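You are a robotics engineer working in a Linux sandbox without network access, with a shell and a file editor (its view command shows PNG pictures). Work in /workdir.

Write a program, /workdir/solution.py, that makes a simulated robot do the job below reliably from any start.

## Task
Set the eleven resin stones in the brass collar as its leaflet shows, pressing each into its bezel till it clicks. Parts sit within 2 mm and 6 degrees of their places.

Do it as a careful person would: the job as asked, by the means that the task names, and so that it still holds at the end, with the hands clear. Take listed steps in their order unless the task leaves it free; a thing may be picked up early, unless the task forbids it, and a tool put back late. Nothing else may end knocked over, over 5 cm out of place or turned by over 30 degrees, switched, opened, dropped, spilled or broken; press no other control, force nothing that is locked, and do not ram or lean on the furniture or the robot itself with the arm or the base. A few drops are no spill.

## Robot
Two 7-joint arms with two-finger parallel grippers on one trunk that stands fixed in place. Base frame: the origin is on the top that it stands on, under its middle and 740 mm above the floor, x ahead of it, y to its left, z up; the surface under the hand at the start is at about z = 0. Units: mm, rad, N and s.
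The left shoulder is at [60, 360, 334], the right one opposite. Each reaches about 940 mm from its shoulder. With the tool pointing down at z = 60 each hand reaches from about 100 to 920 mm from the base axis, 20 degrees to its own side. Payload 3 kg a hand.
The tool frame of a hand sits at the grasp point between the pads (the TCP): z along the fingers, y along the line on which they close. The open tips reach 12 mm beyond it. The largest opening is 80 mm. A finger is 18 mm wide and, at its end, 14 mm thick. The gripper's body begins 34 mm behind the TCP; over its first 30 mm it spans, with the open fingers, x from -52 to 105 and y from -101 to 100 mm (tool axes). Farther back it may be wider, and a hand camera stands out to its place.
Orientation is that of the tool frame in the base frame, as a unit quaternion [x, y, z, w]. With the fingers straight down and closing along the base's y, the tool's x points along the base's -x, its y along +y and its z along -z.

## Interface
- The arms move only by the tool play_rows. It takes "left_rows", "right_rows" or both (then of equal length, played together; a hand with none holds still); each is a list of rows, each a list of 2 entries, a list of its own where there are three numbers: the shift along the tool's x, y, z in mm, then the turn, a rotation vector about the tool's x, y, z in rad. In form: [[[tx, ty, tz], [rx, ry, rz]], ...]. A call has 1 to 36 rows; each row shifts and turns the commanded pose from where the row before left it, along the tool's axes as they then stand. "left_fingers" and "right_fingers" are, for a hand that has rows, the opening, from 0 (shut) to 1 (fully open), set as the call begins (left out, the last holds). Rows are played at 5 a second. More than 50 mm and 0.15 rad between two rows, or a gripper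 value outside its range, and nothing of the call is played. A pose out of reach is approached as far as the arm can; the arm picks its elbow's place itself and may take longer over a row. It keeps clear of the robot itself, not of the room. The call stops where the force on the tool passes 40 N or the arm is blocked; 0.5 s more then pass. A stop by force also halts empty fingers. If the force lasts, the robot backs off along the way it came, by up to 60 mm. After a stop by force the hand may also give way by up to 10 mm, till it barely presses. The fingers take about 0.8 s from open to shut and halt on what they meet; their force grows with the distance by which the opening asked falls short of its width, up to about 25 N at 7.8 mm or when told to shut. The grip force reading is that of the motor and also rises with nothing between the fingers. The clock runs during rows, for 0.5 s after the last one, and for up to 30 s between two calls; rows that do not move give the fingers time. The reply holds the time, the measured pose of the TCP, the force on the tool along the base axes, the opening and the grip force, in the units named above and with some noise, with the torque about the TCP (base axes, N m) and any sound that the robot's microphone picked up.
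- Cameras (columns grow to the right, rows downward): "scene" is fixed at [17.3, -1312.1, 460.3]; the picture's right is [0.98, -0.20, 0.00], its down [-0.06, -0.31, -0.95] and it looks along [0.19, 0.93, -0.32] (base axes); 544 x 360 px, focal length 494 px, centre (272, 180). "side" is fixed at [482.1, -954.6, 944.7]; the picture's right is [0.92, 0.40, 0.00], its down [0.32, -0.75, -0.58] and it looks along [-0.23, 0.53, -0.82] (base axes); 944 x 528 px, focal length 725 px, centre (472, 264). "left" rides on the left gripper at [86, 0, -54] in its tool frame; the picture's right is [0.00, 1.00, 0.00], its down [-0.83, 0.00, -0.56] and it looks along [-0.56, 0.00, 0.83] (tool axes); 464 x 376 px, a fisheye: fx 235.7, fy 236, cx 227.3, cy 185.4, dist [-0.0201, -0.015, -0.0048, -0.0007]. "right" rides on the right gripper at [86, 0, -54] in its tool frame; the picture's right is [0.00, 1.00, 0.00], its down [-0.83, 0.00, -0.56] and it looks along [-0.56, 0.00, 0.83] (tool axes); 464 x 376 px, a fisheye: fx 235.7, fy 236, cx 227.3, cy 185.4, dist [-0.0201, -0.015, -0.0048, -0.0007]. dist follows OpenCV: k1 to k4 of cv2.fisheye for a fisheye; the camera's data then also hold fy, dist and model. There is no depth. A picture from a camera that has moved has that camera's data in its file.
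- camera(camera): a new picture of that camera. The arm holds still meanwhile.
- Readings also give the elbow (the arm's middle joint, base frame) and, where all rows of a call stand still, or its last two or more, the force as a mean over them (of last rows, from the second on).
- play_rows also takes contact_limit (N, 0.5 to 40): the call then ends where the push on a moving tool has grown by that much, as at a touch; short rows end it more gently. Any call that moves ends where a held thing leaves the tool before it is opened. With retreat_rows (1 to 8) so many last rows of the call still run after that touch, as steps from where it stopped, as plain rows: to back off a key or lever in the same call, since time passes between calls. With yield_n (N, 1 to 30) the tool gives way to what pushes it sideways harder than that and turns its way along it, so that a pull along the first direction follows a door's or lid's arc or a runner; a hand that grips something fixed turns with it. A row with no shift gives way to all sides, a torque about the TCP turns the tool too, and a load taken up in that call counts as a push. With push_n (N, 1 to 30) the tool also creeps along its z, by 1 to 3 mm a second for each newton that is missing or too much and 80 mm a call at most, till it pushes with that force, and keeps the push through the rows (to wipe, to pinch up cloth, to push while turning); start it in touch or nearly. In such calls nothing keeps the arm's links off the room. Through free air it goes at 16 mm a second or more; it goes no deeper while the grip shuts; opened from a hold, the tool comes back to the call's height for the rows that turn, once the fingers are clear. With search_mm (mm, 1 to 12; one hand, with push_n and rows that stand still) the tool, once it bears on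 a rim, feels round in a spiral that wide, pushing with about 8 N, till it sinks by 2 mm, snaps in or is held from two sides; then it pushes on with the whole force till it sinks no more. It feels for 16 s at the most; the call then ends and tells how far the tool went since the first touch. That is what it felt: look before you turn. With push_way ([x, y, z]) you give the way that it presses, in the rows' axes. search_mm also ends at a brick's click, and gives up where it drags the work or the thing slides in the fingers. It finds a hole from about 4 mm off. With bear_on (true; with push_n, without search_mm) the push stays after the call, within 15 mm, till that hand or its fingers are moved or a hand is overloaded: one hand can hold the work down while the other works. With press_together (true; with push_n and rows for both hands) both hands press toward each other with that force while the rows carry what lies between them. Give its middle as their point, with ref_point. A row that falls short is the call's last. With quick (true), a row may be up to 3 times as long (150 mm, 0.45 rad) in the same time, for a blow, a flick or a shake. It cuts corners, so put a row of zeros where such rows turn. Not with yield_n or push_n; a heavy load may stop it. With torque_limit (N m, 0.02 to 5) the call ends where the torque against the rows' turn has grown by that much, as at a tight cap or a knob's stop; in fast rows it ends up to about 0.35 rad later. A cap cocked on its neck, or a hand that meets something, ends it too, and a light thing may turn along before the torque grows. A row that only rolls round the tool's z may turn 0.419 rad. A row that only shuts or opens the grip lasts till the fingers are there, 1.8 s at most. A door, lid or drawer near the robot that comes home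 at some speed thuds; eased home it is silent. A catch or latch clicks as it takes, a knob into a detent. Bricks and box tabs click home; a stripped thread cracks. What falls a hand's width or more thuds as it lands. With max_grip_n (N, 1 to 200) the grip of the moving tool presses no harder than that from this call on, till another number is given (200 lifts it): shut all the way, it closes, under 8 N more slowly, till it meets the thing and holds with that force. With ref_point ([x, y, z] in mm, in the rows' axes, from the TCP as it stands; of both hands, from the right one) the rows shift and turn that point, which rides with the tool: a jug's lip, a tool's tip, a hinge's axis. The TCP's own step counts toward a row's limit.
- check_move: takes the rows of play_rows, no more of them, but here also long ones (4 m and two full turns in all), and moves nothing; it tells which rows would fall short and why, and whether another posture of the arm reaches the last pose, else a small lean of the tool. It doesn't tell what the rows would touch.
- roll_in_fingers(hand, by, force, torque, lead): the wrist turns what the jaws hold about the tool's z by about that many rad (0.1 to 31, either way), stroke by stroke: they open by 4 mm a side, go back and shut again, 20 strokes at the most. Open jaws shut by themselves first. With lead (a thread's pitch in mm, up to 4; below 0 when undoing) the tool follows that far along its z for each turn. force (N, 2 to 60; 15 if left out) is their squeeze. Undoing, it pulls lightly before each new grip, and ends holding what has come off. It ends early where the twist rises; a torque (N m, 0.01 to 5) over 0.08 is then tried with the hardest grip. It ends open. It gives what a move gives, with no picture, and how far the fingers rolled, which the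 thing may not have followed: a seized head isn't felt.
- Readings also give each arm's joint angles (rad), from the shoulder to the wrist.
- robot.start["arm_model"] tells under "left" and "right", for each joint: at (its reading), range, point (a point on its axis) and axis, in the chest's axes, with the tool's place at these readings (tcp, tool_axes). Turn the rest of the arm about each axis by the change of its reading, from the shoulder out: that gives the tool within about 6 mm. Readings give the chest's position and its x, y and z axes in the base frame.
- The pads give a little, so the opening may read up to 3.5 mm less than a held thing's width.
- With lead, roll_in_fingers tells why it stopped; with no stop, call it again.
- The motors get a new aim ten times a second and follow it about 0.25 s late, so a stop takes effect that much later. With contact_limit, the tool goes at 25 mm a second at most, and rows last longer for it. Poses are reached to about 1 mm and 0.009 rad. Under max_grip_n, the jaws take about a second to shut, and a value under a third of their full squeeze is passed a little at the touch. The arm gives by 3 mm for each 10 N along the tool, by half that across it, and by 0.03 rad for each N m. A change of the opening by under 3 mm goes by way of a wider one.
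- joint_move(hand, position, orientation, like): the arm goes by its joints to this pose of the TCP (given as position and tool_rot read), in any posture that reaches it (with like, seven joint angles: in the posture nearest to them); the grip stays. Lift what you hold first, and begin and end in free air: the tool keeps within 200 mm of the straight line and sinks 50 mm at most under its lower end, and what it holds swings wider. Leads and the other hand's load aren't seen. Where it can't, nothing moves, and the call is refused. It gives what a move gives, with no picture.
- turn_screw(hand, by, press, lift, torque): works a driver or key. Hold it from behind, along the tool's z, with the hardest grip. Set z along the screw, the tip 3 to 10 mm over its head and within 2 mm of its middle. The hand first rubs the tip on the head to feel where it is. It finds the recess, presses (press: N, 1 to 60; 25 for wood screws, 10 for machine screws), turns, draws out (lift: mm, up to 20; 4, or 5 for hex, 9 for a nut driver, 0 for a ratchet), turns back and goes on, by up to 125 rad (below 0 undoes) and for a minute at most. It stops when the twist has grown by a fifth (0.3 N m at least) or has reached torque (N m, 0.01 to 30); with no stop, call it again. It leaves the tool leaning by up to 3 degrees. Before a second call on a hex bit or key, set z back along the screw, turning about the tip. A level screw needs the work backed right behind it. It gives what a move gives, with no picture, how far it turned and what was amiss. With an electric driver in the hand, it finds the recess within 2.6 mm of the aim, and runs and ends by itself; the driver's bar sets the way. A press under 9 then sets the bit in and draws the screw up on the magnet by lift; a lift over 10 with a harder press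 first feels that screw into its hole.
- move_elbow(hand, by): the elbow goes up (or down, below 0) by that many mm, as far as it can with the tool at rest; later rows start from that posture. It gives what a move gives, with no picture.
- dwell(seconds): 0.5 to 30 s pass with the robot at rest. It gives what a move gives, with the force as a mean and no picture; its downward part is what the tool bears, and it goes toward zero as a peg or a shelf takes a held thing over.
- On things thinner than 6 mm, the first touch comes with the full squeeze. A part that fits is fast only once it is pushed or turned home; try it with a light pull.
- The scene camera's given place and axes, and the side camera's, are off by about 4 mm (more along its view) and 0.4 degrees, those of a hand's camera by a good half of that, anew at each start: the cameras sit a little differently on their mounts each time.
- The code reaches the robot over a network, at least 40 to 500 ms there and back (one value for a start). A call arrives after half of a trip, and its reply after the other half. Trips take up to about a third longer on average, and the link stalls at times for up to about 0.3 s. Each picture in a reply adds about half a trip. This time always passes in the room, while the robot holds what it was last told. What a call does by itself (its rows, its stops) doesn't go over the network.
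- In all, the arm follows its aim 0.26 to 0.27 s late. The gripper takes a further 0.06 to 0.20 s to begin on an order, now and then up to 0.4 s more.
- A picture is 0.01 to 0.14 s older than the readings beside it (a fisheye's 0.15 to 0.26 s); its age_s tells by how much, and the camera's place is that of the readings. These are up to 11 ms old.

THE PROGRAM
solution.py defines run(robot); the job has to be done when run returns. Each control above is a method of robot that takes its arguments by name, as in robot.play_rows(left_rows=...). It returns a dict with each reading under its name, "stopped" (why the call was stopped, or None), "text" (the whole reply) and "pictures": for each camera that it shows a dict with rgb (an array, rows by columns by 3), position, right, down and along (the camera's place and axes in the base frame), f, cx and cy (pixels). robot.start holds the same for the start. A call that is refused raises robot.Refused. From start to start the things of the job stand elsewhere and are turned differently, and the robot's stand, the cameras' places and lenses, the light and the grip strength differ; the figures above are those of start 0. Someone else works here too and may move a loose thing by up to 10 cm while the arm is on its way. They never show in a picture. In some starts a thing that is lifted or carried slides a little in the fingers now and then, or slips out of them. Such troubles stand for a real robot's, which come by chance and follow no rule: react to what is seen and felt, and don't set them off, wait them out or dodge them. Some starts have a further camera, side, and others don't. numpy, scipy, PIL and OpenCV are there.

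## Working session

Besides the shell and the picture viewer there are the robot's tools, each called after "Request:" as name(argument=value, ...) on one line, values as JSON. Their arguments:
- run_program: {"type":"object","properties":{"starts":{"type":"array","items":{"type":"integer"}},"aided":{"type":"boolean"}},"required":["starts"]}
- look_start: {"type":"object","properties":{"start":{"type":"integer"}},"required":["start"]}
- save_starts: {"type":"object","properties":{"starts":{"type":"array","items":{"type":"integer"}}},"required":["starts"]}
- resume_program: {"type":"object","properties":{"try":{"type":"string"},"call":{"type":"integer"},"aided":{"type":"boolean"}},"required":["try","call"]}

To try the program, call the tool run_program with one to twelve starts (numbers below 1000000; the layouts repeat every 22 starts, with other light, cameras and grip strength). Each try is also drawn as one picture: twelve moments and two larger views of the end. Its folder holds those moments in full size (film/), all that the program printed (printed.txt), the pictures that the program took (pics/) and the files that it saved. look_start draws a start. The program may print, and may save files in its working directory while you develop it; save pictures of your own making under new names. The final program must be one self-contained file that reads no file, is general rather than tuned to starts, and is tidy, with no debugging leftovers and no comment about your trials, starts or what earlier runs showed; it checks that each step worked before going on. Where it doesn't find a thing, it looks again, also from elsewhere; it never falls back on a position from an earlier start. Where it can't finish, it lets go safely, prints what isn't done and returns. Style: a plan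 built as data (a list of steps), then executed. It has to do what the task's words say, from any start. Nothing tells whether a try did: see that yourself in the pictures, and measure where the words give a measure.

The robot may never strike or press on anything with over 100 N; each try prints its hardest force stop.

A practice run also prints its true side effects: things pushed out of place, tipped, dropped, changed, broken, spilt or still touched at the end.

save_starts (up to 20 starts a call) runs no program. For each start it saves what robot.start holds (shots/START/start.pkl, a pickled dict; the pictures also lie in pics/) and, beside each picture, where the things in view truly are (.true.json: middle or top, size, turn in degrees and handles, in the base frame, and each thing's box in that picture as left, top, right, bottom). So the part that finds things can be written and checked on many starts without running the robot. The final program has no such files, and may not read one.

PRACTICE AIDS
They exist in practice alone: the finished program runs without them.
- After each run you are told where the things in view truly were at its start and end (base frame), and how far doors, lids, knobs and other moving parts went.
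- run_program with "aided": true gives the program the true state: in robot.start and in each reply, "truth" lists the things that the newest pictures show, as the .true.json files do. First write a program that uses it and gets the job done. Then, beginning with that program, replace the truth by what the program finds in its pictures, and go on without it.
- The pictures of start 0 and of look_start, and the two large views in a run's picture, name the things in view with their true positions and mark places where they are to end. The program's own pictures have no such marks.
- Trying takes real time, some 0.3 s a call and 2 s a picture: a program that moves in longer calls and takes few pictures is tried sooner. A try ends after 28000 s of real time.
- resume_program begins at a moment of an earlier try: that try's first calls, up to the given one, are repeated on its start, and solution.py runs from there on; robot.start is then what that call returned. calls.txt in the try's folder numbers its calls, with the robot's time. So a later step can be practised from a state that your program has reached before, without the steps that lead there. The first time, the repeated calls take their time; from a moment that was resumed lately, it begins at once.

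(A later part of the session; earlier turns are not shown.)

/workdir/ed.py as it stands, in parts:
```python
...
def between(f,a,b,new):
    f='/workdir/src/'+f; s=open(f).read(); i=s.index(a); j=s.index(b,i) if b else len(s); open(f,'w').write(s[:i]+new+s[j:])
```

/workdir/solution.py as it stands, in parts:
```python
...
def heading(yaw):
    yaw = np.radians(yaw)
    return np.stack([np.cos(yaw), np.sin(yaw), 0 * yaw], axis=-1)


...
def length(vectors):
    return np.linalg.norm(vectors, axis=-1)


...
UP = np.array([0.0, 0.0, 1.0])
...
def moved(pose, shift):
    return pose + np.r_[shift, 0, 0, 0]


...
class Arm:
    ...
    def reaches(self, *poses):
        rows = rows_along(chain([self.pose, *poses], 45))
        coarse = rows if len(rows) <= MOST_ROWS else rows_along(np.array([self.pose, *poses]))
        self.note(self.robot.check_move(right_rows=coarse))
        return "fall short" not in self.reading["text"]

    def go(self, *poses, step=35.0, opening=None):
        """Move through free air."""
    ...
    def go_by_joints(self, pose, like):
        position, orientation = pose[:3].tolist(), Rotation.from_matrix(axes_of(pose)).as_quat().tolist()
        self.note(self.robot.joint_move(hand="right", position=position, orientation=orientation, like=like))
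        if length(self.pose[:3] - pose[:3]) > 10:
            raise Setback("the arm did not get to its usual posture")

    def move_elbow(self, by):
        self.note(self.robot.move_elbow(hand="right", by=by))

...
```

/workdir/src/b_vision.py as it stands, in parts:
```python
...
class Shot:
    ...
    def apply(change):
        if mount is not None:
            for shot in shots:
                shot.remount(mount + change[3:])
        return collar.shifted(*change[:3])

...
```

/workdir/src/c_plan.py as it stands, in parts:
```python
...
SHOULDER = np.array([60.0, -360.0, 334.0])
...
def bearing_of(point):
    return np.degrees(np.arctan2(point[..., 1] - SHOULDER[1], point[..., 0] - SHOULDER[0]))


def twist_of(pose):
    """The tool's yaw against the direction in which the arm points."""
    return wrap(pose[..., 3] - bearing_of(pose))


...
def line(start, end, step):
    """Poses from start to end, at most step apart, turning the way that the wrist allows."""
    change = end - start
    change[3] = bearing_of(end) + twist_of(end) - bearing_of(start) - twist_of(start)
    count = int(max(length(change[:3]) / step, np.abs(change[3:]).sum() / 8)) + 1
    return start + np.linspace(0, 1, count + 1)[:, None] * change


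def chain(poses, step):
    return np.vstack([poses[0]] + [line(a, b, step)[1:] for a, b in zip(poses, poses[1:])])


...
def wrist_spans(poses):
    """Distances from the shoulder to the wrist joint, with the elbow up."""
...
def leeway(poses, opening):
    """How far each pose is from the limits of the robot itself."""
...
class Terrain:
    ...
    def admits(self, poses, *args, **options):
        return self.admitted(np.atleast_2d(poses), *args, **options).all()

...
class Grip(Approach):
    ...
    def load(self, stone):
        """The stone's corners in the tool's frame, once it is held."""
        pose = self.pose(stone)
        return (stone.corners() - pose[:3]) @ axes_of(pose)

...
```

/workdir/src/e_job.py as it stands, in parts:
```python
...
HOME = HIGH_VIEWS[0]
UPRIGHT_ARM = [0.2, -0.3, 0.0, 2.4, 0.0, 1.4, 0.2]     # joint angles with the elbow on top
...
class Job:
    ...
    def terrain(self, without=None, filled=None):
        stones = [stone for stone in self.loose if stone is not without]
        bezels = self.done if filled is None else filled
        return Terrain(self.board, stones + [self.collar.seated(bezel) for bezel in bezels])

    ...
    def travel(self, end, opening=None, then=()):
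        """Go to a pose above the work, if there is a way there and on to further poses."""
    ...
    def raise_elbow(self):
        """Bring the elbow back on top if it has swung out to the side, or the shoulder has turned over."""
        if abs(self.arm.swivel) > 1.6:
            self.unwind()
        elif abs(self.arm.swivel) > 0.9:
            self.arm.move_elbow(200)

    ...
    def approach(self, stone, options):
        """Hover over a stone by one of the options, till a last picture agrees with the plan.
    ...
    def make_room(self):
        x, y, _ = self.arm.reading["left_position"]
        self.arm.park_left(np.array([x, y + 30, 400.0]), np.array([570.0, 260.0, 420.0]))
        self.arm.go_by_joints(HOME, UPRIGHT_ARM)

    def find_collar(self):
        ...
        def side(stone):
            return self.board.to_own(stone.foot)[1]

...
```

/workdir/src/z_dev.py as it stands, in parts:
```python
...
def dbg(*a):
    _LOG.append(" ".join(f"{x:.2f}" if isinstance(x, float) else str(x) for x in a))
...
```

```bash
cd /workdir && for d in runs/044_*; do echo $d; grep -E "^(ROUTE|UNW|SETBACK|Trace)| check |out of reach|blocked" $d/log.txt | sed -E 's/F\[[^]]*\]//' | cut -c1-250 | head -45;  done
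```

```text
runs/044_start315
ROUTE 3 leeway 45.12 span 260.93 at [ 312.4 -486.5   77.7  -89.5   25.     0. ]
ROUTE 4 leeway 15.34 span 230.34 at [ 200.7 -197.1   71.4  110.6   34.4    0. ]
ROUTE 4 leeway 15.13 span 230.13 at [ 205.3 -203.7   73.1  105.7   34.3   -0.3]
ROUTE 4 leeway 15.34 span 230.34 at [ 200.7 -197.1   71.4  110.6   34.4    0. ]
ROUTE 4 leeway 16.20 span 231.20 at [ 207.2 -203.8   71.5  105.4   34.3   -0.5]
ROUTE 4 leeway -8.21 span 206.79 at [ 168.9 -189.    68.2  119.7   30.     0. ]
  #17 check right hand would fall short: row 29 (row 29: joint 4 at its end (1 is at the shoulder); short by 11.0 mm and 0.0 rad; another posture of the arm reaches the last pose)
ROUTE 4 leeway -7.78 span 207.22 at [ 169.9 -188.6   68.7  119.9   30.     0. ]
  #20 by=200 t60 [ 169.9 -188.4   68.7  119.9   30.     0. ]  g24.1 q3 -1.1 Q[ 2.2 -0.1 -1.1  3.  -0.9  0.7 -0.1] right hand out of reach, approached as far as the arm can: row 1
ROUTE 4 leeway 5.49 span 220.49 at [ 206.  -185.4   69.4  123.    30.     0. ]
  #23 by=200 t68 [ 299.3 -486.3   77.   -83.    25.    -0.2]  g21.3 q3 -1.5 Q[ 0.8 -0.2 -1.5  2.9  0.2  0.6  0.6] right hand out of reach, approached as far as the arm can: row 1
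ROUTE 4 leeway 4.72 span 219.72 at [ 205.8 -185.1   70.7  123.1   30.     0. ]
  #26 by=200 t78 [ 200.  -177.2   69.6  128.7   30.     0. ]  g24.3 q3 -0.9 Q[ 2.  -0.1 -0.9  3.  -1.   0.7 -0.2] right hand out of reach, approached as far as the arm can: row 1
ROUTE 4 leeway 0.06 span 215.06 at [ 176.7 -187.6   68.2  113.6   30.     0. ]
UNWIND [1.182, -0.079, -1.808, 2.875, 0.703, 0.525, 0.539]
ROUTE 4 leeway 0.12 span 215.12 at [ 174.5 -185.8   68.9  113.8   29.9   -0.2]
ROUTE 4 leeway 16.77 span 231.77 at [ 216.  -195.5   71.6  103.2   30.     0. ]
ROUTE 4 leeway 16.06 span 231.06 at [ 215.2 -195.7   71.5  103.2   29.9    0.1]
ROUTE 4 leeway 12.02 span 227.02 at [ 196.8 -189.    70.3  120.8   34.6    0. ]
ROUTE 4 leeway 10.94 span 225.94 at [ 196.5 -188.5   71.5  120.9   34.3    0.1]
ROUTE 3 leeway 1.52 span 216.52 at [ 199.3 -182.5   68.2  128.2   30.     0. ]
ROUTE 4 leeway 3.22 span 218.22 at [ 201.3 -181.9   69.2  128.1   30.3    0.1]
ROUTE 3 leeway 10.18 span 225.18 at [ 256.8 -338.8   72.5   -7.1   29.5   -0.1]
ROUTE 3 leeway 18.07 span 233.07 at [ 247.  -290.4   71.5   39.1   31.5   -0.1]
ROUTE 3 leeway 12.74 span 227.74 at [ 238.4 -267.8   70.9   63.4   31.8   -0.1]
ROUTE 3 leeway 15.68 span 230.68 at [ 243.6 -275.6   71.7   54.7   31.5   -0.1]
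ROUTE 3 leeway -0.37 span 214.63 at [ 185.  -190.1   68.2  130.7   35.     0. ]
  #57 rows=35 fingers=0.3 t201 [ 200.3 -170.5   75.6  130.5   34.9   -0. ]  g24.6 q3 0.6 Q[ 0.6 -0.   0.6  3.  -0.9  0.7 -0.3] stopped in row 34 (right hand): the arm was blocked (arm near the robot's body); the commanded pose is now the measured one
SETBACK stopped in row 34 (right hand): the arm was blocked (arm near the robot's body); the commanded pose is now the measured one [ 200.3 -170.5   75.6  130.5   34.9   -0. ] [17.6] [232.6]
ROUTE 4 leeway 17.56 span 232.56 at [ 200.3 -170.5   75.6  130.5   34.9   -0. ]
ROUTE 4 leeway -7.66 span 207.34 at [ 170.8 -171.2   68.2  140.2   30.     0. ]
ROUTE 4 leeway -8.74 span 206.26 at [ 168.1 -172.6   67.   140.5   30.2    0. ]
UNWIND [0.199, -0.965, 1.93, 3.032, 1.182, 0.754, -1.663]
  #62 check right hand would fall short: row 1, 2, 8 (row 1: joint 2, 4 at its end (1 is at the shoulder); short by 7.0 mm and 0.035 rad; another posture of the arm reaches the last pose)
  #63 check right hand would fall short: row 8 (row 8: the arm would meet the robot's body; short by 9.0 mm and 0.017 rad; another posture of the arm reaches the last pose)
  #64 rows=17 t223 [ 168.5 -171.1   86.2  140.5   26.9    0.3]  g24.3 q3 2.0 Q[ 0.5 -1.7  2.   3.   1.5  1.5 -1.9] right hand out of reach, approached as far as the arm can: row 2 (row 2: joint 2, 4 at its end (1 is at the shoulder); short by 5.0 mm 
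  #65 check right hand would fall short: row 7 (row 7: the arm would meet the robot's body; short by 4.0 mm and 0.07 rad; another posture of the arm reaches the last pose)
  #66 check right hand would fall short: row 2 (row 2: the arm would meet the robot's body; short by 25.0 mm and 0.0 rad; another posture of the arm reaches the last pose)
  #67 check right hand would fall short: row 2 (row 2: the arm would meet the robot's body; short by 25.0 mm and 0.0 rad; another posture of the arm reaches the last pose)
UNWIND [0.517, -1.716, 1.984, 3.033, 1.543, 1.546, -1.852]
  #68 check right hand would fall short: row 1, 2, 8 (row 1: joint 2, 4 at its end (1 is at the shoulder); short by 24.0 mm and 0.035 rad; another posture of the arm reaches the last pose)
  #69 check right hand would fall short: row 1, 7 (row 1: joint 2, 4 at its end (1 is at the shoulder); short by 30.0 mm and 0.087 rad; another posture of the arm reaches the last pose)
  #70 rows=16 t226 [ 167.9 -171.2   88.   140.4   26.9    0.3]  g24.3 q3 2.0 Q[ 0.5 -1.7  2.   3.   1.5  1.5 -1.9] right hand out of reach, approached as far as the arm can: row 1 (row 1: joint 2, 4 at its end (1 is at the shoulder); short by 11.0 mm
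ROUTE 3 leeway -25.92 span 189.08 at [ 167.9 -171.2   88.   140.4   26.9    0.3]
UNWIND [0.517, -1.716, 1.977, 3.033, 1.536, 1.548, -1.854]
runs/044_start337
ROUTE 3 leeway 45.12 span 260.87 at [ 312.4 -486.5   77.7  -89.5   25.     0. ]
ROUTE 4 leeway 15.34 span 230.34 at [ 200.7 -197.1   71.4  110.6   34.4    0. ]
ROUTE 4 leeway 14.88 span 229.88 at [ 201.1 -196.9   71.9  110.8   34.3   -0.2]
ROUTE 4 leeway 15.34 span 230.34 at [ 200.7 -197.1   71.4  110.6   34.4    0. ]
ROUTE 4 leeway 14.10 span 229.10 at [ 200.7 -197.3   72.1  110.6   34.1   -0. ]
ROUTE 4 leeway -13.14 span 201.86 at [ 162.8 -192.    68.2  136.2   35.     0. ]
ROUTE 4 leeway -12.77 span 202.23 at [ 163.1 -192.    68.3  135.9   35.     0. ]
UNWIND [0.305, -1.107, 1.962, 3.032, 1.194, 0.949, -1.557]
  #19 check right hand would fall short: row 1, 2, 3, 4, 10 (row 1: joint 4 at its end (1 is at the shoulder); short by 6.0 mm and 0.035 rad; another posture of the arm reaches the last pose)
  #20 check right hand would fall short: row 7 (row 7: the arm would meet the robot's body; short by 39.0 mm and 0.105 rad; another posture of the arm reaches the last pose)
  #21 rows=16 t60 [ 163.7 -192.    74.8  135.9   32.5    0. ]  g24.5 q3 2.1 Q[ 0.6 -1.6  2.1  3.   1.5  1.5 -1.7] right hand out of reach, approached as far as the arm can: row 1 (row 1: joint 4 at its end (1 is at the shoulder); short by 6.0 mm and 
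  #22 check right hand would fall short: row 11, 12, 13, 14, 15, 16, 17, 18, 19, 20, 21, 22, 23, 24, 25, 26, 27, 28, 29, 30, 31, 32, 33 (row 11: the arm would meet the robot's body; short by 6.0 mm and 0.052 rad;
  #23 check right hand would fall short: row 7, 8, 9, 10, 11, 12, 13, 14, 15, 16, 17, 18, 19, 20, 21, 22, 23, 24, 25, 26, 27, 28, 29, 30, 31, 32 (row 7: the arm would meet the robot's body; short by 4.0 mm and 0.
  #24 check right hand would fall short: row 11, 12, 13, 14, 15, 16, 17, 18, 19, 20, 21, 22, 23, 24, 25, 26, 27, 28, 29, 30, 31, 32, 33 (row 11: the arm would meet the robot's body; short by 6.0 mm and 0.052 rad;
UNWIND [0.562, -1.644, 2.051, 3.032, 1.494, 1.511, -1.705]
  #25 check right hand would fall short: row 1, 2, 3, 9 (row 1: joint 2, 4 at its end (1 is at the shoulder); short by 23.0 mm and 0.122 rad; another posture of the arm reaches the last pose)
  #26 check right hand would fall short: row 1, 7 (row 1: joint 2, 4 at its end (1 is at the shoulder); short by 30.0 mm and 0.07 rad; another posture of the arm reaches the last pose)
  #27 rows=16 t63 [ 163.6 -191.2   77.1  136.    31.9    0. ]  g24.5 q3 2.1 Q[ 0.6 -1.7  2.1  3.   1.5  1.6 -1.7] right hand out of reach, approached as far as the arm can: row 1 (row 1: joint 2, 4 at its end (1 is at the shoulder); short by 11.0 mm 
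ROUTE 3 leeway -24.65 span 190.35 at [ 163.6 -191.2   77.1  136.    31.9    0. ]
UNWIND [0.597, -1.723, 2.065, 3.033, 1.522, 1.599, -1.717]
  #28 check right hand would fall short: row 1, 2, 3, 9 (row 1: joint 2, 4 at its end (1 is at the shoulder); short by 25.0 mm and 0.122 rad; another posture of the arm reaches the last pose)
  #29 check right hand would fall short: row 1, 2, 8 (row 1: joint 2, 4 at its end (1 is at the shoulder); short by 39.0 mm and 0.105 rad; another posture of the arm reaches the last pose)
  #30 rows=16 t64 [ 163.7 -191.2   77.1  136.    31.9    0.1]  g24.5 q3 2.1 Q[ 0.6 -1.7  2.1  3.   1.5  1.6 -1.7] right hand out of reach, approached as far as the arm can: row 1 (row 1: joint 2, 4 at its end (1 is at the shoulder); short by 13.0 mm 
ROUTE 4 leeway -17.78 span 197.22 at [ 172.3 -193.1   67.7  130.5   30.1    0.3]
UNWIND [0.379, -1.489, 1.998, 3.018, 1.461, 1.353, -1.693]
  #33 check right hand would fall short: row 1, 2, 8 (row 1: joint 4 at its end (1 is at the shoulder); short by 19.0 mm and 0.07 rad; another posture of the arm reaches the last pose)
  #34 check right hand would fall short: row 6 (row 6: the arm would meet the robot's body; short by 9.0 mm and 0.017 rad; another posture of the arm reaches the last pose)
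  #35 rows=16 t69 [ 172.2 -192.3   76.6  130.3   28.7    0.1]  g24.5 q3 2.0 Q[ 0.5 -1.7  2.   3.   1.5  1.6 -1.7] right hand out of reach, approached as far as the arm can: row 1 (row 1: joint 2, 4 at its end (1 is at the shoulder); short by 4.0 mm a
  #36 check right hand would fall short: row 7 (row 7: the arm would meet the robot's body; short by 8.0 mm and 0.122 rad; another posture of the arm reaches the last pose)
  #37 check right hand would fall short: row 2 (row 2: the arm would meet the robot's body; short by 6.0 mm and 0.0 rad; another posture of the arm reaches the last pose)
  #38 check right hand would fall short: row 7 (row 7: the arm would meet the robot's body; short by 8.0 mm and 0.122 rad; another posture of the arm reaches the last pose)
UNWIND [0.489, -1.721, 2.028, 3.032, 1.545, 1.607, -1.723]
  #39 check right hand would fall short: row 1, 2, 7 (row 1: joint 2, 4 at its end (1 is at the shoulder); short by 25.0 mm and 0.07 rad; another posture of the arm reaches the last pose)
  #40 check right hand would fall short: row 1, 7 (row 1: joint 2, 4 at its end (1 is at the shoulder); short by 30.0 mm and 0.07 rad; another posture of the arm reaches the last pose)
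  #41 rows=16 t71 [ 172.4 -192.1   77.7  130.2   28.6    0.3]  g24.5 q3 2.0 Q[ 0.5 -1.7  2.   3.   1.5  1.6 -1.7] right hand out of reach, approached as far as the arm can: row 1 (row 1: joint 2, 4 at its end (1 is at the shoulder); short by 12.0 mm 
ROUTE 3 leeway -26.01 span 188.99 at [ 172.4 -192.1   77.7  130.2   28.6    0.3]
UNWIND [0.485, -1.723, 2.023, 3.032, 1.539, 1.611, -1.726]
  #42 check right hand would fall short: row 1, 2, 7 (row 1: joint 2, 4 at its end (1 is at the shoulder); short by 25.0 mm and 0.07 rad; another posture of the arm reaches the last pose)
  #43 check right hand would fall short: row 1, 7 (row 1: joint 2, 4 at its end (1 is at the shoulder); short by 30.0 mm and 0.07 rad; another posture of the arm reaches the last pose)
  #44 rows=16 t73 [ 172.6 -191.5   78.3  130.2   28.6    0.4]  g24.5 q3 2.0 Q[ 0.5 -1.7  2.   3.   1.5  1.6 -1.7] right hand out of reach, approached as far as the arm can: row 1 (row 1: joint 2, 4 at its end (1 is at the shoulder); short by 12.0 mm 
ROUTE 3 leeway 1.15 span 216.15 at [ 199.5 -191.6   68.3  118.7   29.9   -0.1]
UNWIND [0.126, -1.482, 1.946, 2.95, 1.396, 1.335, -1.66]
  #47 check right hand would fall short: row 8 (row 8: the arm would meet the robot's body; short by 32.0 mm and 0.07 rad; another posture of the arm reaches the last pose)
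ROUTE 4 leeway 20.62 span 235.62 at [ 219.3 -194.4   72.5  101.1   30.     0. ]
ROUTE 4 leeway 20.81 span 235.81 at [ 219.7 -195.3   71.9  101.1   30.3   -0.2]
```

```bash
cd /workdir && python - <<'E'
from ed import *
between('c_plan.py','def righted(pose):','def line(start','')
between('c_plan.py','    def routes(self, start','# Ways to meet a stone','''    def gates(self, pose, opening, load):
        """The pose itself, and poses nearby by way of which the hand can leave it."""
        steps = ((0, 25), (35, 10), (-50, 20), (60, 0), (80, 30), (-100, 40))
        gates = [moved(pose, out * heading(bearing_of(pose)) + up * UP) for out, up in steps]
        righted = np.r_[gates[0][:4], 25, 0]
        least = min(leeway(pose[None], opening)[0] - 2, -4)
        return [pose] + [gate for gate in (*gates, righted)
                         if self.admits(line(pose, gate, 8)[1:], opening, 0, load, least_leeway=least)]

    def routes(self, start, end, opening, load):
        """Ways between two poses above the work, the shortest first."""
        firsts, lasts = self.gates(start, opening, load), self.gates(end, opening, load)
        hubs = [[]] + [[np.r_[SHOULDER[:2] + 275 * heading(b)[:2], 95, b, 30, 0]] for b in (-30, 0, 30, 60)]
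        ways = [[a, *hub, b] for a in firsts for hub in hubs for b in lasts]
        for way in sorted(ways, key=lambda w: length(np.diff([start, *w, end], axis=0)[:, :3]).sum()):
            if all(self.admits(line(a, b, 8)[1:], opening, 4, load) for a, b in zip(way, way[1:])):
                yield [*way, end]


''')
between('e_job.py','    def raise_elbow(self):','    def approach(self','''    def raise_elbow(self):
        """Bring the elbow back on top if the shoulder has turned over or it has swung out to the side."""
        if abs(self.arm.swivel) > 1.6:
            self.unwind()
        if abs(self.arm.swivel) > 0.9:
            self.arm.move_elbow(200)

    def unwind(self):
        """Rise well clear of the work and go by the joints to the arm's usual posture, if it can be done."""
        arm = self.arm
        dbg("UNWIND", arm.reading["right_joint angles"])  #DBG
        gates = self.terrain().gates(arm.pose, arm.gap, None)
        gates.sort(key=lambda gate: -leeway(gate[None], arm.gap)[0])
        for gate, pitch in itertools.product(gates, (HOME[4], arm.pose[4])):
            above = np.r_[HOME[:3], bearing_of(HOME) + twist_of(gate), pitch, 0]
            if arm.reaches(gate, above):
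                arm.go(gate, above, step=18)
                arm.go_by_joints(HOME, UPRIGHT_ARM)
                return True
        dbg("UNWIND failed")  #DBG
        return False

''')
E
cat > exp5.py <<'E'

def run(robot):
    job = Job(robot); arm = job.arm
    job.make_room(); job.find_collar()
    n = bad = 0
    rng = np.random.default_rng(int(abs(robot.start["right_wrist_force"][0]*1000+robot.start["left_position"][0]*10)))
    T = job.terrain()
    def pick(cramped):
        while True:
            b = rng.uniform(-70, 75); r = rng.uniform(130, 260) if cramped else rng.uniform(230, 330)
            pose = np.r_[SHOULDER[:2] + r * heading(b)[:2], 68, b + rng.uniform(-95, 95), rng.choice([25, 30, 35]), 0]
            L = leeway(pose[None], 26)[0]
            if T.admits(pose, 26, 2, least_leeway=-4) and (L < 18 if cramped else L > 25): return pose
    for k in range(22):
        for pose in (pick(False), pick(True)):
            try:
                route = next(T.routes(arm.pose, pose, 26, None), None)
                if route is None: continue
                P = chain([arm.pose, *route], 10); L = leeway(P, 26)
                dbg("ROUTE", len(route), "leeway", L.min(), "end", L[-1], "span", wrist_spans(P).min(), "at", P[L.argmin()])
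                if not job.travel(pose, 26): dbg("NOWAY")
                n += 1
            except (Setback, robot.Refused) as e:
                dbg("SETBACK", e, arm.pose, leeway(arm.pose[None], 26), wrist_spans(arm.pose[None])); bad += 1
    print("tried", n, "bad", bad)
E
cat src/[a-e]_*.py exp5.py src/z_dev.py > solution.py; python -c "import solution"
```

```text
(no output)
```

Request:
run_program(starts=[315,316,311], aided=true)

```text
start 315: the program ran to its end; ended at 241 s after 94 calls; force stops 0; side effects: none; picture: runs/045_start315/film.png
truly, at the start (base frame, mm): oval teal stone middle [415.0, -643.0, 6.0], turned -43.0 degrees; square orange stone middle [135.0, -258.0, 6.0], turned -39.0 degrees; square orange stone middle [173.0, -549.0, 6.0], turned -137.0 degrees; oval purple stone middle [362.0, -595.0, 6.0], turned -31.0 degrees; oval purple stone middle [200.0, -201.0, 6.0], turned -148.0 degrees; round red stone middle [254.0, -524.0, 6.0], turned -120.0 degrees; round red stone middle [242.0, -205.0, 6.0], turned -126.0 degrees; round blue stone middle [216.0, -257.0, 6.0], turned -80.0 degrees; round blue stone middle [215.0, -602.0, 6.0], turned -126.0 degrees; six-sided green stone middle [371.0, -210.0, 6.0], turned -92.0 degrees; six-sided green stone middle [423.0, -211.0, 6.0], turned -17.0 degrees; vial stopper middle [95.0, -814.0, 9.0], turned 90.0 degrees; orange bead vial middle [170.0, -785.0, 23.0], turned -90.0 degrees; vial stopper middle [95.0, -870.0, 9.0], turned 90.0 degrees; green bead vial middle [170.0, -845.0, 23.0], turned -90.0 degrees; loom leaflet middle [614.0, 205.0, 133.0], turned -90.0 degrees
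truly, at the end (base frame, mm): oval teal stone middle [415.0, -643.0, 6.0], turned -43.0 degrees; square orange stone middle [135.0, -258.0, 6.0], turned -39.0 degrees; square orange stone middle [173.0, -549.0, 6.0], turned -137.0 degrees; oval purple stone middle [362.0, -595.0, 6.0], turned -31.0 degrees; oval purple stone middle [208.0, -150.0, 6.0], turned -164.0 degrees; round red stone middle [254.0, -524.0, 6.0], turned -120.0 degrees; round red stone middle [242.0, -205.0, 6.0], turned -126.0 degrees; round blue stone middle [216.0, -257.0, 6.0], turned -80.0 degrees; round blue stone middle [215.0, -602.0, 6.0], turned -126.0 degrees; six-sided green stone middle [371.0, -210.0, 6.0], turned -92.0 degrees; six-sided green stone middle [423.0, -211.0, 6.0], turned -17.0 degrees; brass collar middle [358.0, -390.0, 23.0], turned -90.0 degrees; orange bead vial middle [170.0, -785.0, 23.0], turned -90.0 degrees; teal bead vial middle [230.0, -785.0, 23.0], turned -90.0 degrees; clasp tin middle [290.0, -785.0, 9.0], turned -90.0 degrees; vial stopper middle [95.0, -814.0, 9.0], turned 90.0 degrees
tried 42 bad 2

start 316: the program ran to its end; ended at 245 s after 105 calls; force stops 0; side effects: none; picture: runs/045_start316/film.png
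truly, at the start (base frame, mm): oval teal stone middle [277.0, -625.0, 6.0], turned -56.0 degrees; square orange stone middle [148.0, -276.0, 6.0], turned -76.0 degrees; square orange stone middle [310.0, -580.0, 6.0], turned -109.0 degrees; oval purple stone middle [278.0, -538.0, 6.0], turned -12.0 degrees; oval purple stone middle [364.0, -245.0, 6.0], turned -114.0 degrees; round red stone middle [214.0, -462.0, 6.0], turned -93.0 degrees; round red stone middle [321.0, -235.0, 6.0], turned -106.0 degrees; round blue stone middle [185.0, -333.0, 6.0], turned -86.0 degrees; round blue stone middle [186.0, -575.0, 6.0], turned -80.0 degrees; six-sided green stone middle [394.0, -180.0, 6.0], turned -42.0 degrees; six-sided green stone middle [180.0, -193.0, 6.0], turned -52.0 degrees; vial stopper middle [95.0, -814.0, 9.0], turned 90.0 degrees; orange bead vial middle [170.0, -785.0, 23.0], turned -90.0 degrees; green bead vial middle [170.0, -845.0, 23.0], turned -90.0 degrees; vial stopper middle [95.0, -870.0, 9.0], turned 90.0 degrees; teal bead vial middle [230.0, -785.0, 23.0], turned -90.0 degrees
truly, at the end (base frame, mm): oval teal stone middle [277.0, -625.0, 6.0], turned -56.0 degrees; square orange stone middle [148.0, -276.0, 6.0], turned -76.0 degrees; square orange stone middle [310.0, -580.0, 6.0], turned -109.0 degrees; oval purple stone middle [278.0, -538.0, 6.0], turned -12.0 degrees; oval purple stone middle [364.0, -245.0, 6.0], turned -114.0 degrees; round red stone middle [214.0, -462.0, 6.0], turned -93.0 degrees; round red stone middle [321.0, -235.0, 6.0], turned -106.0 degrees; round blue stone middle [185.0, -333.0, 6.0], turned -86.0 degrees; round blue stone middle [186.0, -575.0, 6.0], turned -80.0 degrees; six-sided green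 stone middle [394.0, -180.0, 6.0], turned -42.0 degrees; six-sided green stone middle [180.0, -193.0, 6.0], turned -52.0 degrees; brass collar middle [358.0, -390.0, 23.0], turned -90.0 degrees; collar leaflet middle [589.0, -404.0, 133.0], turned -88.0 degrees; loom leaflet middle [614.0, 205.0, 133.0], turned -90.0 degrees; comb bar middle [365.0, -50.0, 10.0], turned -90.0 degrees; teal bead vial middle [230.0, -785.0, 23.0], turned -90.0 degrees
tried 44 bad 0

start 311: the program ran to its end; ended at 212 s after 94 calls; force stops 0; side effects: none; picture: runs/045_start311/film.png
truly, at the start (base frame, mm): oval teal stone middle [411.0, -441.0, 6.0], turned -40.0 degrees; square orange stone middle [118.0, -78.0, 6.0], turned -72.0 degrees; square orange stone middle [170.0, -250.0, 6.0], turned -120.0 degrees; oval purple stone middle [352.0, -356.0, 6.0], turned -46.0 degrees; oval purple stone middle [202.0, -79.0, 6.0], turned -154.0 degrees; round red stone middle [167.0, -350.0, 6.0], turned -81.0 degrees; round red stone middle [365.0, -41.0, 6.0], turned -117.0 degrees; round blue stone middle [265.0, -45.0, 6.0], turned -80.0 degrees; round blue stone middle [195.0, -294.0, 6.0], turned -81.0 degrees; six-sided green stone middle [419.0, -5.0, 6.0], turned -98.0 degrees; six-sided green stone middle [284.0, 49.0, 6.0], turned -20.0 degrees; collar leaflet middle [586.0, -169.0, 133.0], turned -91.0 degrees; brass collar middle [358.0, -190.0, 23.0], turned -90.0 degrees; comb bar middle [365.0, 150.0, 10.0], turned -90.0 degrees; clasp tin middle [290.0, -585.0, 9.0], turned -90.0 degrees; purple bead vial middle [290.0, -645.0, 23.0], turned -90.0 degrees
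truly, at the end (base frame, mm): oval teal stone middle [411.0, -441.0, 6.0], turned -40.0 degrees; square orange stone middle [118.0, -78.0, 6.0], turned -72.0 degrees; square orange stone middle [170.0, -250.0, 6.0], turned -120.0 degrees; oval purple stone middle [352.0, -356.0, 6.0], turned -46.0 degrees; oval purple stone middle [202.0, -79.0, 6.0], turned -154.0 degrees; round red stone middle [167.0, -350.0, 6.0], turned -81.0 degrees; round red stone middle [365.0, -41.0, 6.0], turned -117.0 degrees; round blue stone middle [265.0, -45.0, 6.0], turned -80.0 degrees; round blue stone middle [195.0, -294.0, 6.0], turned -81.0 degrees; six-sided green stone middle [419.0, -5.0, 6.0], turned -98.0 degrees; six-sided green stone middle [284.0, 49.0, 6.0], turned -20.0 degrees; orange bead vial middle [170.0, -585.0, 23.0], turned -90.0 degrees; teal bead vial middle [230.0, -585.0, 23.0], turned -90.0 degrees; clasp tin middle [290.0, -585.0, 9.0], turned -90.0 degrees; green bead vial middle [170.0, -645.0, 23.0], turned -90.0 degrees; vial stopper middle [95.0, -614.0, 9.0], turned 90.0 degrees
tried 43 bad 0
```

```bash
cd /workdir && for d in runs/045_*; do echo $d $(grep -c ROUTE $d/log.txt) checks $(grep -c " check " $d/log.txt); grep -E "^(ROUTE|UNW|SETBACK|Trace|NOWAY)|blocked" $d/log.txt | grep -B1 -v ^ROUTE | grep -v '^--' | sed -E 's/F\[[^]]*\]//' | cut -c1-200 | head -30;  done
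```

```text
runs/045_start311 43 checks 0
runs/045_start315 44 checks 0
ROUTE 3 leeway 11.75 end 11.75 span 226.75 at [ 204.1 -177.1   68.   123.5   30.     0. ]
  #38 rows=22 fingers=0.33 t93 [ 210.3 -185.8   69.2  115.9   30.3   -0.3]  g26.5 q3 0.6 Q[ 0.5 -0.   0.6  3.  -0.8  0.6 -0.3] stopped in row 21 (right hand): the arm was blocked (arm near the robot's
SETBACK stopped in row 21 (right hand): the arm was blocked (arm near the robot's body); the commanded pose is now the measured one [ 210.3 -185.8   69.2  115.9   30.3   -0.3] [13.3] [228.3]
ROUTE 4 leeway 10.96 end 14.28 span 225.96 at [ 196.8 -182.5   74.3  123.8   33.8    0. ]
  #86 rows=36 fingers=0.33 t220 [ 197.  -180.8   76.1  124.1   33.9   -0.2]  g26.5 q3 0.5 Q[ 0.6 -0.1  0.5  3.  -0.8  0.7 -0.3] stopped in row 34 (right hand): the arm was blocked (arm near the robot'
SETBACK stopped in row 34 (right hand): the arm was blocked (arm near the robot's body); the commanded pose is now the measured one [ 197.  -180.8   76.1  124.1   33.9   -0.2] [11.2] [226.2]
runs/045_start316 44 checks 0
```

```bash
cd /workdir && ls shots | head -3; cat > fk.py <<'E'
import pickle,glob,re,numpy as np
from scipy.spatial.transform import Rotation as R
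S=pickle.load(open(sorted(glob.glob('shots/*/start.pkl'))[0],'rb')); M=S['arm_model']['right']
def fk(q):
    P=np.array(M['point']+[M['tcp']],float); A=np.array(M['axis'],float)
    for i in range(7):
        r=R.from_rotvec(A[i]*(q[i]-M['at'][i])); P[i+1:]=r.apply(P[i+1:]-P[i])+P[i]
        if i<6: A[i+1:]=r.apply(A[i+1:])
    return P+[0,0,334],A
np.set_printoptions(suppress=True,precision=0,linewidth=200)
def rep(q):
    P,A=fk(q); d=lambda p:np.hypot(*p[:2])
    return f"j4 {P[3]} j6 {P[5]} pole {d(P[5]):.0f} +axis {d(P[5]+100*A[5]):.0f} -axis {d(P[5]-100*A[5]):.0f} j7 {P[6]} pole {d(P[6]):.0f} tcp {P[7]}"
if __name__=='__main__':
  for q in ([0.5,0,0.6,3,-0.8,0.6,-0.3],[0.6,-0.1,0.5,3,-0.8,0.7,-0.3],[0.6,0,0.6,3,-0.9,0.7,-0.3]): print('blocked',rep(q))
  rows=[]
  for f in glob.glob('runs/04[45]_*/log.txt'):
    for l in open(f):
        m=re.search(r'Q\[([^]]*)\]',l)
        if m and 'blocked' not in l:
            q=[float(x) for x in m.group(1).split()]; P,A=fk(q); rows.append((min(np.hypot(*P[6][:2]),np.hypot(*P[5][:2])),q))
  for d,q in sorted(rows)[:40:3]: print('free   ',rep(q),q)
E
python fk.py
```

```text
0
1
10
blocked j4 [  97. -286.  650.] j6 [ 159. -165.  282.] pole 229 +axis 208 -axis 286 j7 [ 164. -137.  146.] pole 213 tcp [ 188. -179.   59.]
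blocked j4 [  71. -305.  656.] j6 [ 163. -163.  301.] pole 230 +axis 206 -axis 288 j7 [ 183. -139.  166.] pole 230 tcp [ 216. -186.   84.]
blocked j4 [  90. -283.  650.] j6 [ 139. -157.  282.] pole 209 +axis 213 -axis 249 j7 [ 147. -140.  144.] pole 203 tcp [ 184. -185.   63.]
free    j4 [-262. -314.  361.] j6 [  58. -118.  247.] pole 132 +axis 51 -axis 213 j7 [ 164. -133.  158.] pole 211 tcp [ 190. -185.   77.] [0.1, -1.4, 1.9, 2.9, 1.2, 1.3, -1.5]
free    j4 [   4. -290.  648.] j6 [  85. -140.  294.] pole 164 +axis 163 -axis 215 j7 [ 109. -104.  163.] pole 151 tcp [ 140. -143.   76.] [0.2, -0.2, 1.3, 3.0, -0.3, 0.6, -0.4]
free    j4 [-247. -442.  259.] j6 [  21. -155.  251.] pole 157 +axis 87 -axis 238 j7 [ 126. -145.  161.] pole 192 tcp [ 158. -183.   74.] [0.5, -1.7, 2.0, 3.0, 1.5, 1.6, -1.9]
free    j4 [-247. -442.  259.] j6 [  21. -155.  251.] pole 157 +axis 87 -axis 238 j7 [ 126. -145.  161.] pole 192 tcp [ 158. -183.   74.] [0.5, -1.7, 2.0, 3.0, 1.5, 1.6, -1.7]
free    j4 [  82. -280.  650.] j6 [ 128. -115.  297.] pole 172 +axis 159 -axis 231 j7 [138. -84. 162.] pole 161 tcp [ 170. -124.   76.] [1.2, 0.0, 0.1, 2.9, -0.7, 0.7, -0.2]
free    j4 [-258. -413.  386.] j6 [   7. -167.  232.] pole 167 +axis 120 -axis 234 j7 [ 116. -142.  150.] pole 183 tcp [ 161. -179.   69.] [0.4, -1.3, 2.0, 3.0, 1.3, 1.1, -1.7]
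free    j4 [-234. -475.  252.] j6 [   8. -167.  232.] pole 167 +axis 112 -axis 238 j7 [ 117. -155.  147.] pole 194 tcp [ 157. -197.   65.] [0.6, -1.7, 2.1, 3.0, 1.5, 1.6, -1.7]
free    j4 [-254. -446.  354.] j6 [  -3. -168.  236.] pole 169 +axis 125 -axis 236 j7 [  99. -147.  145.] pole 177 tcp [ 136. -185.   60.] [0.5, -1.4, 2.0, 3.0, 1.4, 1.3, -1.7]
free    j4 [-240. -479.  283.] j6 [  -0. -173.  225.] pole 173 +axis 126 -axis 240 j7 [ 106. -155.  139.] pole 188 tcp [ 146. -195.   56.] [0.6, -1.6, 2.1, 3.0, 1.5, 1.5, -1.7]
free    j4 [  81. -314.  657.] j6 [ 140. -152.  304.] pole 207 +axis 208 -axis 249 j7 [ 145. -111.  171.] pole 182 tcp [ 180. -140.   82.] [1.3, -0.1, -0.1, 3.0, -0.9, 0.6, -0.2]
free    j4 [ 101. -254.  640.] j6 [ 150. -127.  272.] pole 197 +axis 179 -axis 256 j7 [ 158. -111.  134.] pole 193 tcp [ 189. -159.   52.] [1.2, 0.1, 0.0, 2.9, -0.8, 0.7, -0.3]
free    j4 [  90. -283.  650.] j6 [ 139. -157.  282.] pole 209 +axis 203 -axis 257 j7 [ 147. -140.  144.] pole 203 tcp [ 178. -188.   62.] [1.0, -0.0, 0.2, 3.0, -0.8, 0.7, -0.2]
free    j4 [  90. -283.  650.] j6 [ 139. -157.  282.] pole 209 +axis 203 -axis 257 j7 [ 147. -140.  144.] pole 203 tcp [ 178. -188.   62.] [0.6, -0.0, 0.6, 3.0, -0.8, 0.7, -0.2]
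free    j4 [  90. -283.  650.] j6 [ 139. -157.  282.] pole 209 +axis 222 -axis 241 j7 [ 147. -140.  144.] pole 203 tcp [ 189. -181.   64.] [0.7, 0.0, 0.5, 3.0, -1.0, 0.7, -0.3]
```

View /workdir/start0/pics/000_side.png

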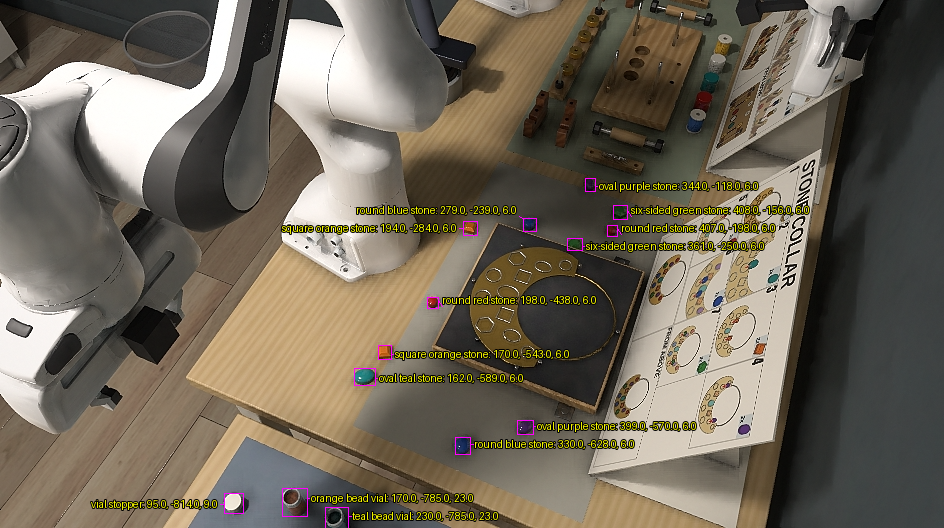

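```bash
cd /workdir && python - <<'E'
from ed import *
between('c_plan.py','    def routes(self, start','# Ways to meet a stone','''    def routes(self, start, end, opening, load):
        """Ways between two poses above the work: the shortest first, but cramped ones last."""
        firsts, lasts = self.gates(start, opening, load), self.gates(end, opening, load)
        hubs = [[]] + [[np.r_[SHOULDER[:2] + 275 * heading(b)[:2], 95, b, 30, 0]] for b in (-30, 0, 30, 60)]
        for least in (25, 4):
            ways = [[a, *hub, b] for b in lasts if leeway(b[None], opening)[0] > least
                    for a in firsts for hub in hubs]
            for way in sorted(ways, key=lambda w: length(np.diff([start, *w, end], axis=0)[:, :3]).sum()):
                if all(self.admits(line(a, b, 8)[1:], opening, 4, load, least) for a, b in zip(way, way[1:])):
                    yield [*way, end]


''')
E
sed -i 's/b = rng.uniform(-70, 75); r = rng.uniform(130, 260) if cramped else rng.uniform(230, 330)/b = rng.uniform(35, 65) if cramped else rng.uniform(-60, 20); r = rng.uniform(190, 260) if cramped else rng.uniform(230, 330)/; s/68, b + rng.uniform(-95, 95), rng/68, b + (rng.uniform(55, 90) if cramped else rng.uniform(-95, 30)), rng/; s/least_leeway=-4) and/least_leeway=2) and/' exp5.py
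sed -i 's/                route = next(T.routes(arm.pose, pose, 26, None), None)/                t0 = _time.process_time(); route = next(T.routes(arm.pose, pose, 26, None), None); dbg("cpu", _time.process_time() - t0)/' exp5.py
cat src/[a-e]_*.py exp5.py src/z_dev.py > solution.py; python -c "import solution"
```

```text
(no output)
```

Request:
run_program(starts=[315,316,317], aided=true)

```text
start 315: the program ran to its end; ended at 321 s after 99 calls; force stops 0; side effects: none; picture: runs/046_start315/film.png
truly, at the start (base frame, mm): oval teal stone middle [415.0, -643.0, 6.0], turned -43.0 degrees; square orange stone middle [135.0, -258.0, 6.0], turned -39.0 degrees; square orange stone middle [173.0, -549.0, 6.0], turned -137.0 degrees; oval purple stone middle [362.0, -595.0, 6.0], turned -31.0 degrees; oval purple stone middle [200.0, -201.0, 6.0], turned -148.0 degrees; round red stone middle [254.0, -524.0, 6.0], turned -120.0 degrees; round red stone middle [242.0, -205.0, 6.0], turned -126.0 degrees; round blue stone middle [216.0, -257.0, 6.0], turned -80.0 degrees; round blue stone middle [215.0, -602.0, 6.0], turned -126.0 degrees; six-sided green stone middle [371.0, -210.0, 6.0], turned -92.0 degrees; six-sided green stone middle [423.0, -211.0, 6.0], turned -17.0 degrees; vial stopper middle [95.0, -814.0, 9.0], turned 90.0 degrees; orange bead vial middle [170.0, -785.0, 23.0], turned -90.0 degrees; vial stopper middle [95.0, -870.0, 9.0], turned 90.0 degrees; green bead vial middle [170.0, -845.0, 23.0], turned -90.0 degrees; loom leaflet middle [614.0, 205.0, 133.0], turned -90.0 degrees
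truly, at the end (base frame, mm): oval teal stone middle [415.0, -643.0, 6.0], turned -43.0 degrees; square orange stone middle [135.0, -258.0, 6.0], turned -39.0 degrees; square orange stone middle [173.0, -549.0, 6.0], turned -137.0 degrees; oval purple stone middle [362.0, -595.0, 6.0], turned -31.0 degrees; oval purple stone middle [200.0, -201.0, 6.0], turned -148.0 degrees; round red stone middle [254.0, -524.0, 6.0], turned -120.0 degrees; round red stone middle [242.0, -205.0, 6.0], turned -126.0 degrees; round blue stone middle [216.0, -257.0, 6.0], turned -80.0 degrees; round blue stone middle [215.0, -602.0, 6.0], turned -126.0 degrees; six-sided green stone middle [371.0, -210.0, 6.0], turned -92.0 degrees; six-sided green stone middle [423.0, -211.0, 6.0], turned -17.0 degrees; brass collar middle [358.0, -390.0, 23.0], turned -90.0 degrees; loom cheek middle [206.0, -14.0, 26.0], turned -94.0 degrees; loom cheek middle [264.0, -14.0, 26.0], turned -86.0 degrees; comb bar middle [365.0, -50.0, 10.0], turned -90.0 degrees; warp roller middle [373.0, 10.0, 12.0], turned -90.0 degrees
tried 43 bad 1

start 316: the program ran to its end; ended at 326 s after 97 calls; force stops 0; side effects: none; picture: runs/046_start316/film.png
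truly, at the start (base frame, mm): oval teal stone middle [277.0, -625.0, 6.0], turned -56.0 degrees; square orange stone middle [148.0, -276.0, 6.0], turned -76.0 degrees; square orange stone middle [310.0, -580.0, 6.0], turned -109.0 degrees; oval purple stone middle [278.0, -538.0, 6.0], turned -12.0 degrees; oval purple stone middle [364.0, -245.0, 6.0], turned -114.0 degrees; round red stone middle [214.0, -462.0, 6.0], turned -93.0 degrees; round red stone middle [321.0, -235.0, 6.0], turned -106.0 degrees; round blue stone middle [185.0, -333.0, 6.0], turned -86.0 degrees; round blue stone middle [186.0, -575.0, 6.0], turned -80.0 degrees; six-sided green stone middle [394.0, -180.0, 6.0], turned -42.0 degrees; six-sided green stone middle [180.0, -193.0, 6.0], turned -52.0 degrees; vial stopper middle [95.0, -814.0, 9.0], turned 90.0 degrees; orange bead vial middle [170.0, -785.0, 23.0], turned -90.0 degrees; green bead vial middle [170.0, -845.0, 23.0], turned -90.0 degrees; vial stopper middle [95.0, -870.0, 9.0], turned 90.0 degrees; teal bead vial middle [230.0, -785.0, 23.0], turned -90.0 degrees
truly, at the end (base frame, mm): oval teal stone middle [277.0, -625.0, 6.0], turned -56.0 degrees; square orange stone middle [148.0, -276.0, 6.0], turned -76.0 degrees; square orange stone middle [310.0, -580.0, 6.0], turned -109.0 degrees; oval purple stone middle [278.0, -538.0, 6.0], turned -12.0 degrees; oval purple stone middle [364.0, -245.0, 6.0], turned -114.0 degrees; round red stone middle [214.0, -462.0, 6.0], turned -93.0 degrees; round red stone middle [321.0, -235.0, 6.0], turned -106.0 degrees; round blue stone middle [185.0, -333.0, 6.0], turned -86.0 degrees; round blue stone middle [186.0, -575.0, 6.0], turned -80.0 degrees; six-sided green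 stone middle [394.0, -180.0, 6.0], turned -42.0 degrees; six-sided green stone middle [180.0, -193.0, 6.0], turned -52.0 degrees; brass collar middle [358.0, -390.0, 23.0], turned -90.0 degrees; loom cheek middle [206.0, -14.0, 26.0], turned -94.0 degrees; loom cheek middle [264.0, -14.0, 26.0], turned -86.0 degrees; comb bar middle [365.0, -50.0, 10.0], turned -90.0 degrees; warp roller middle [373.0, 10.0, 12.0], turned -90.0 degrees
tried 41 bad 3

start 317: the program ran to its end; ended at 318 s after 102 calls; force stops 0; side effects: none; picture: runs/046_start317/film.png
truly, at the start (base frame, mm): oval teal stone middle [162.0, -613.0, 6.0], turned 15.0 degrees; square orange stone middle [180.0, -284.0, 6.0], turned -88.0 degrees; square orange stone middle [177.0, -541.0, 6.0], turned -145.0 degrees; oval purple stone middle [357.0, -580.0, 6.0], turned -66.0 degrees; oval purple stone middle [168.0, -203.0, 6.0], turned -114.0 degrees; round red stone middle [311.0, -558.0, 6.0], turned -58.0 degrees; round red stone middle [228.0, -137.0, 6.0], turned -112.0 degrees; round blue stone middle [216.0, -326.0, 6.0], turned -59.0 degrees; round blue stone middle [284.0, -645.0, 6.0], turned -112.0 degrees; six-sided green stone middle [369.0, -223.0, 6.0], turned -85.0 degrees; six-sided green stone middle [394.0, -178.0, 6.0], turned -66.0 degrees; vial stopper middle [95.0, -814.0, 9.0], turned 90.0 degrees; orange bead vial middle [170.0, -785.0, 23.0], turned -90.0 degrees; green bead vial middle [170.0, -845.0, 23.0], turned -90.0 degrees; vial stopper middle [95.0, -870.0, 9.0], turned 90.0 degrees; teal bead vial middle [230.0, -785.0, 23.0], turned -90.0 degrees
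truly, at the end (base frame, mm): oval teal stone middle [162.0, -613.0, 6.0], turned 15.0 degrees; square orange stone middle [180.0, -284.0, 6.0], turned -88.0 degrees; square orange stone middle [177.0, -541.0, 6.0], turned -145.0 degrees; oval purple stone middle [357.0, -580.0, 6.0], turned -66.0 degrees; oval purple stone middle [148.0, -107.0, 6.0], turned -110.0 degrees; round red stone middle [311.0, -558.0, 6.0], turned -58.0 degrees; round red stone middle [228.0, -137.0, 6.0], turned -112.0 degrees; round blue stone middle [216.0, -326.0, 6.0], turned -59.0 degrees; round blue stone middle [284.0, -645.0, 6.0], turned -112.0 degrees; six-sided green stone middle [369.0, -223.0, 6.0], turned -85.0 degrees; six-sided green stone middle [394.0, -178.0, 6.0], turned -66.0 degrees; loom cheek middle [206.0, -14.0, 26.0], turned -94.0 degrees; loom cheek middle [264.0, -14.0, 26.0], turned -86.0 degrees; comb bar middle [365.0, -50.0, 10.0], turned -90.0 degrees; spool pin middle [217.0, 83.0, 34.0], turned -90.0 degrees; brass collar middle [358.0, -390.0, 23.0], turned -90.0 degrees
tried 43 bad 1
```

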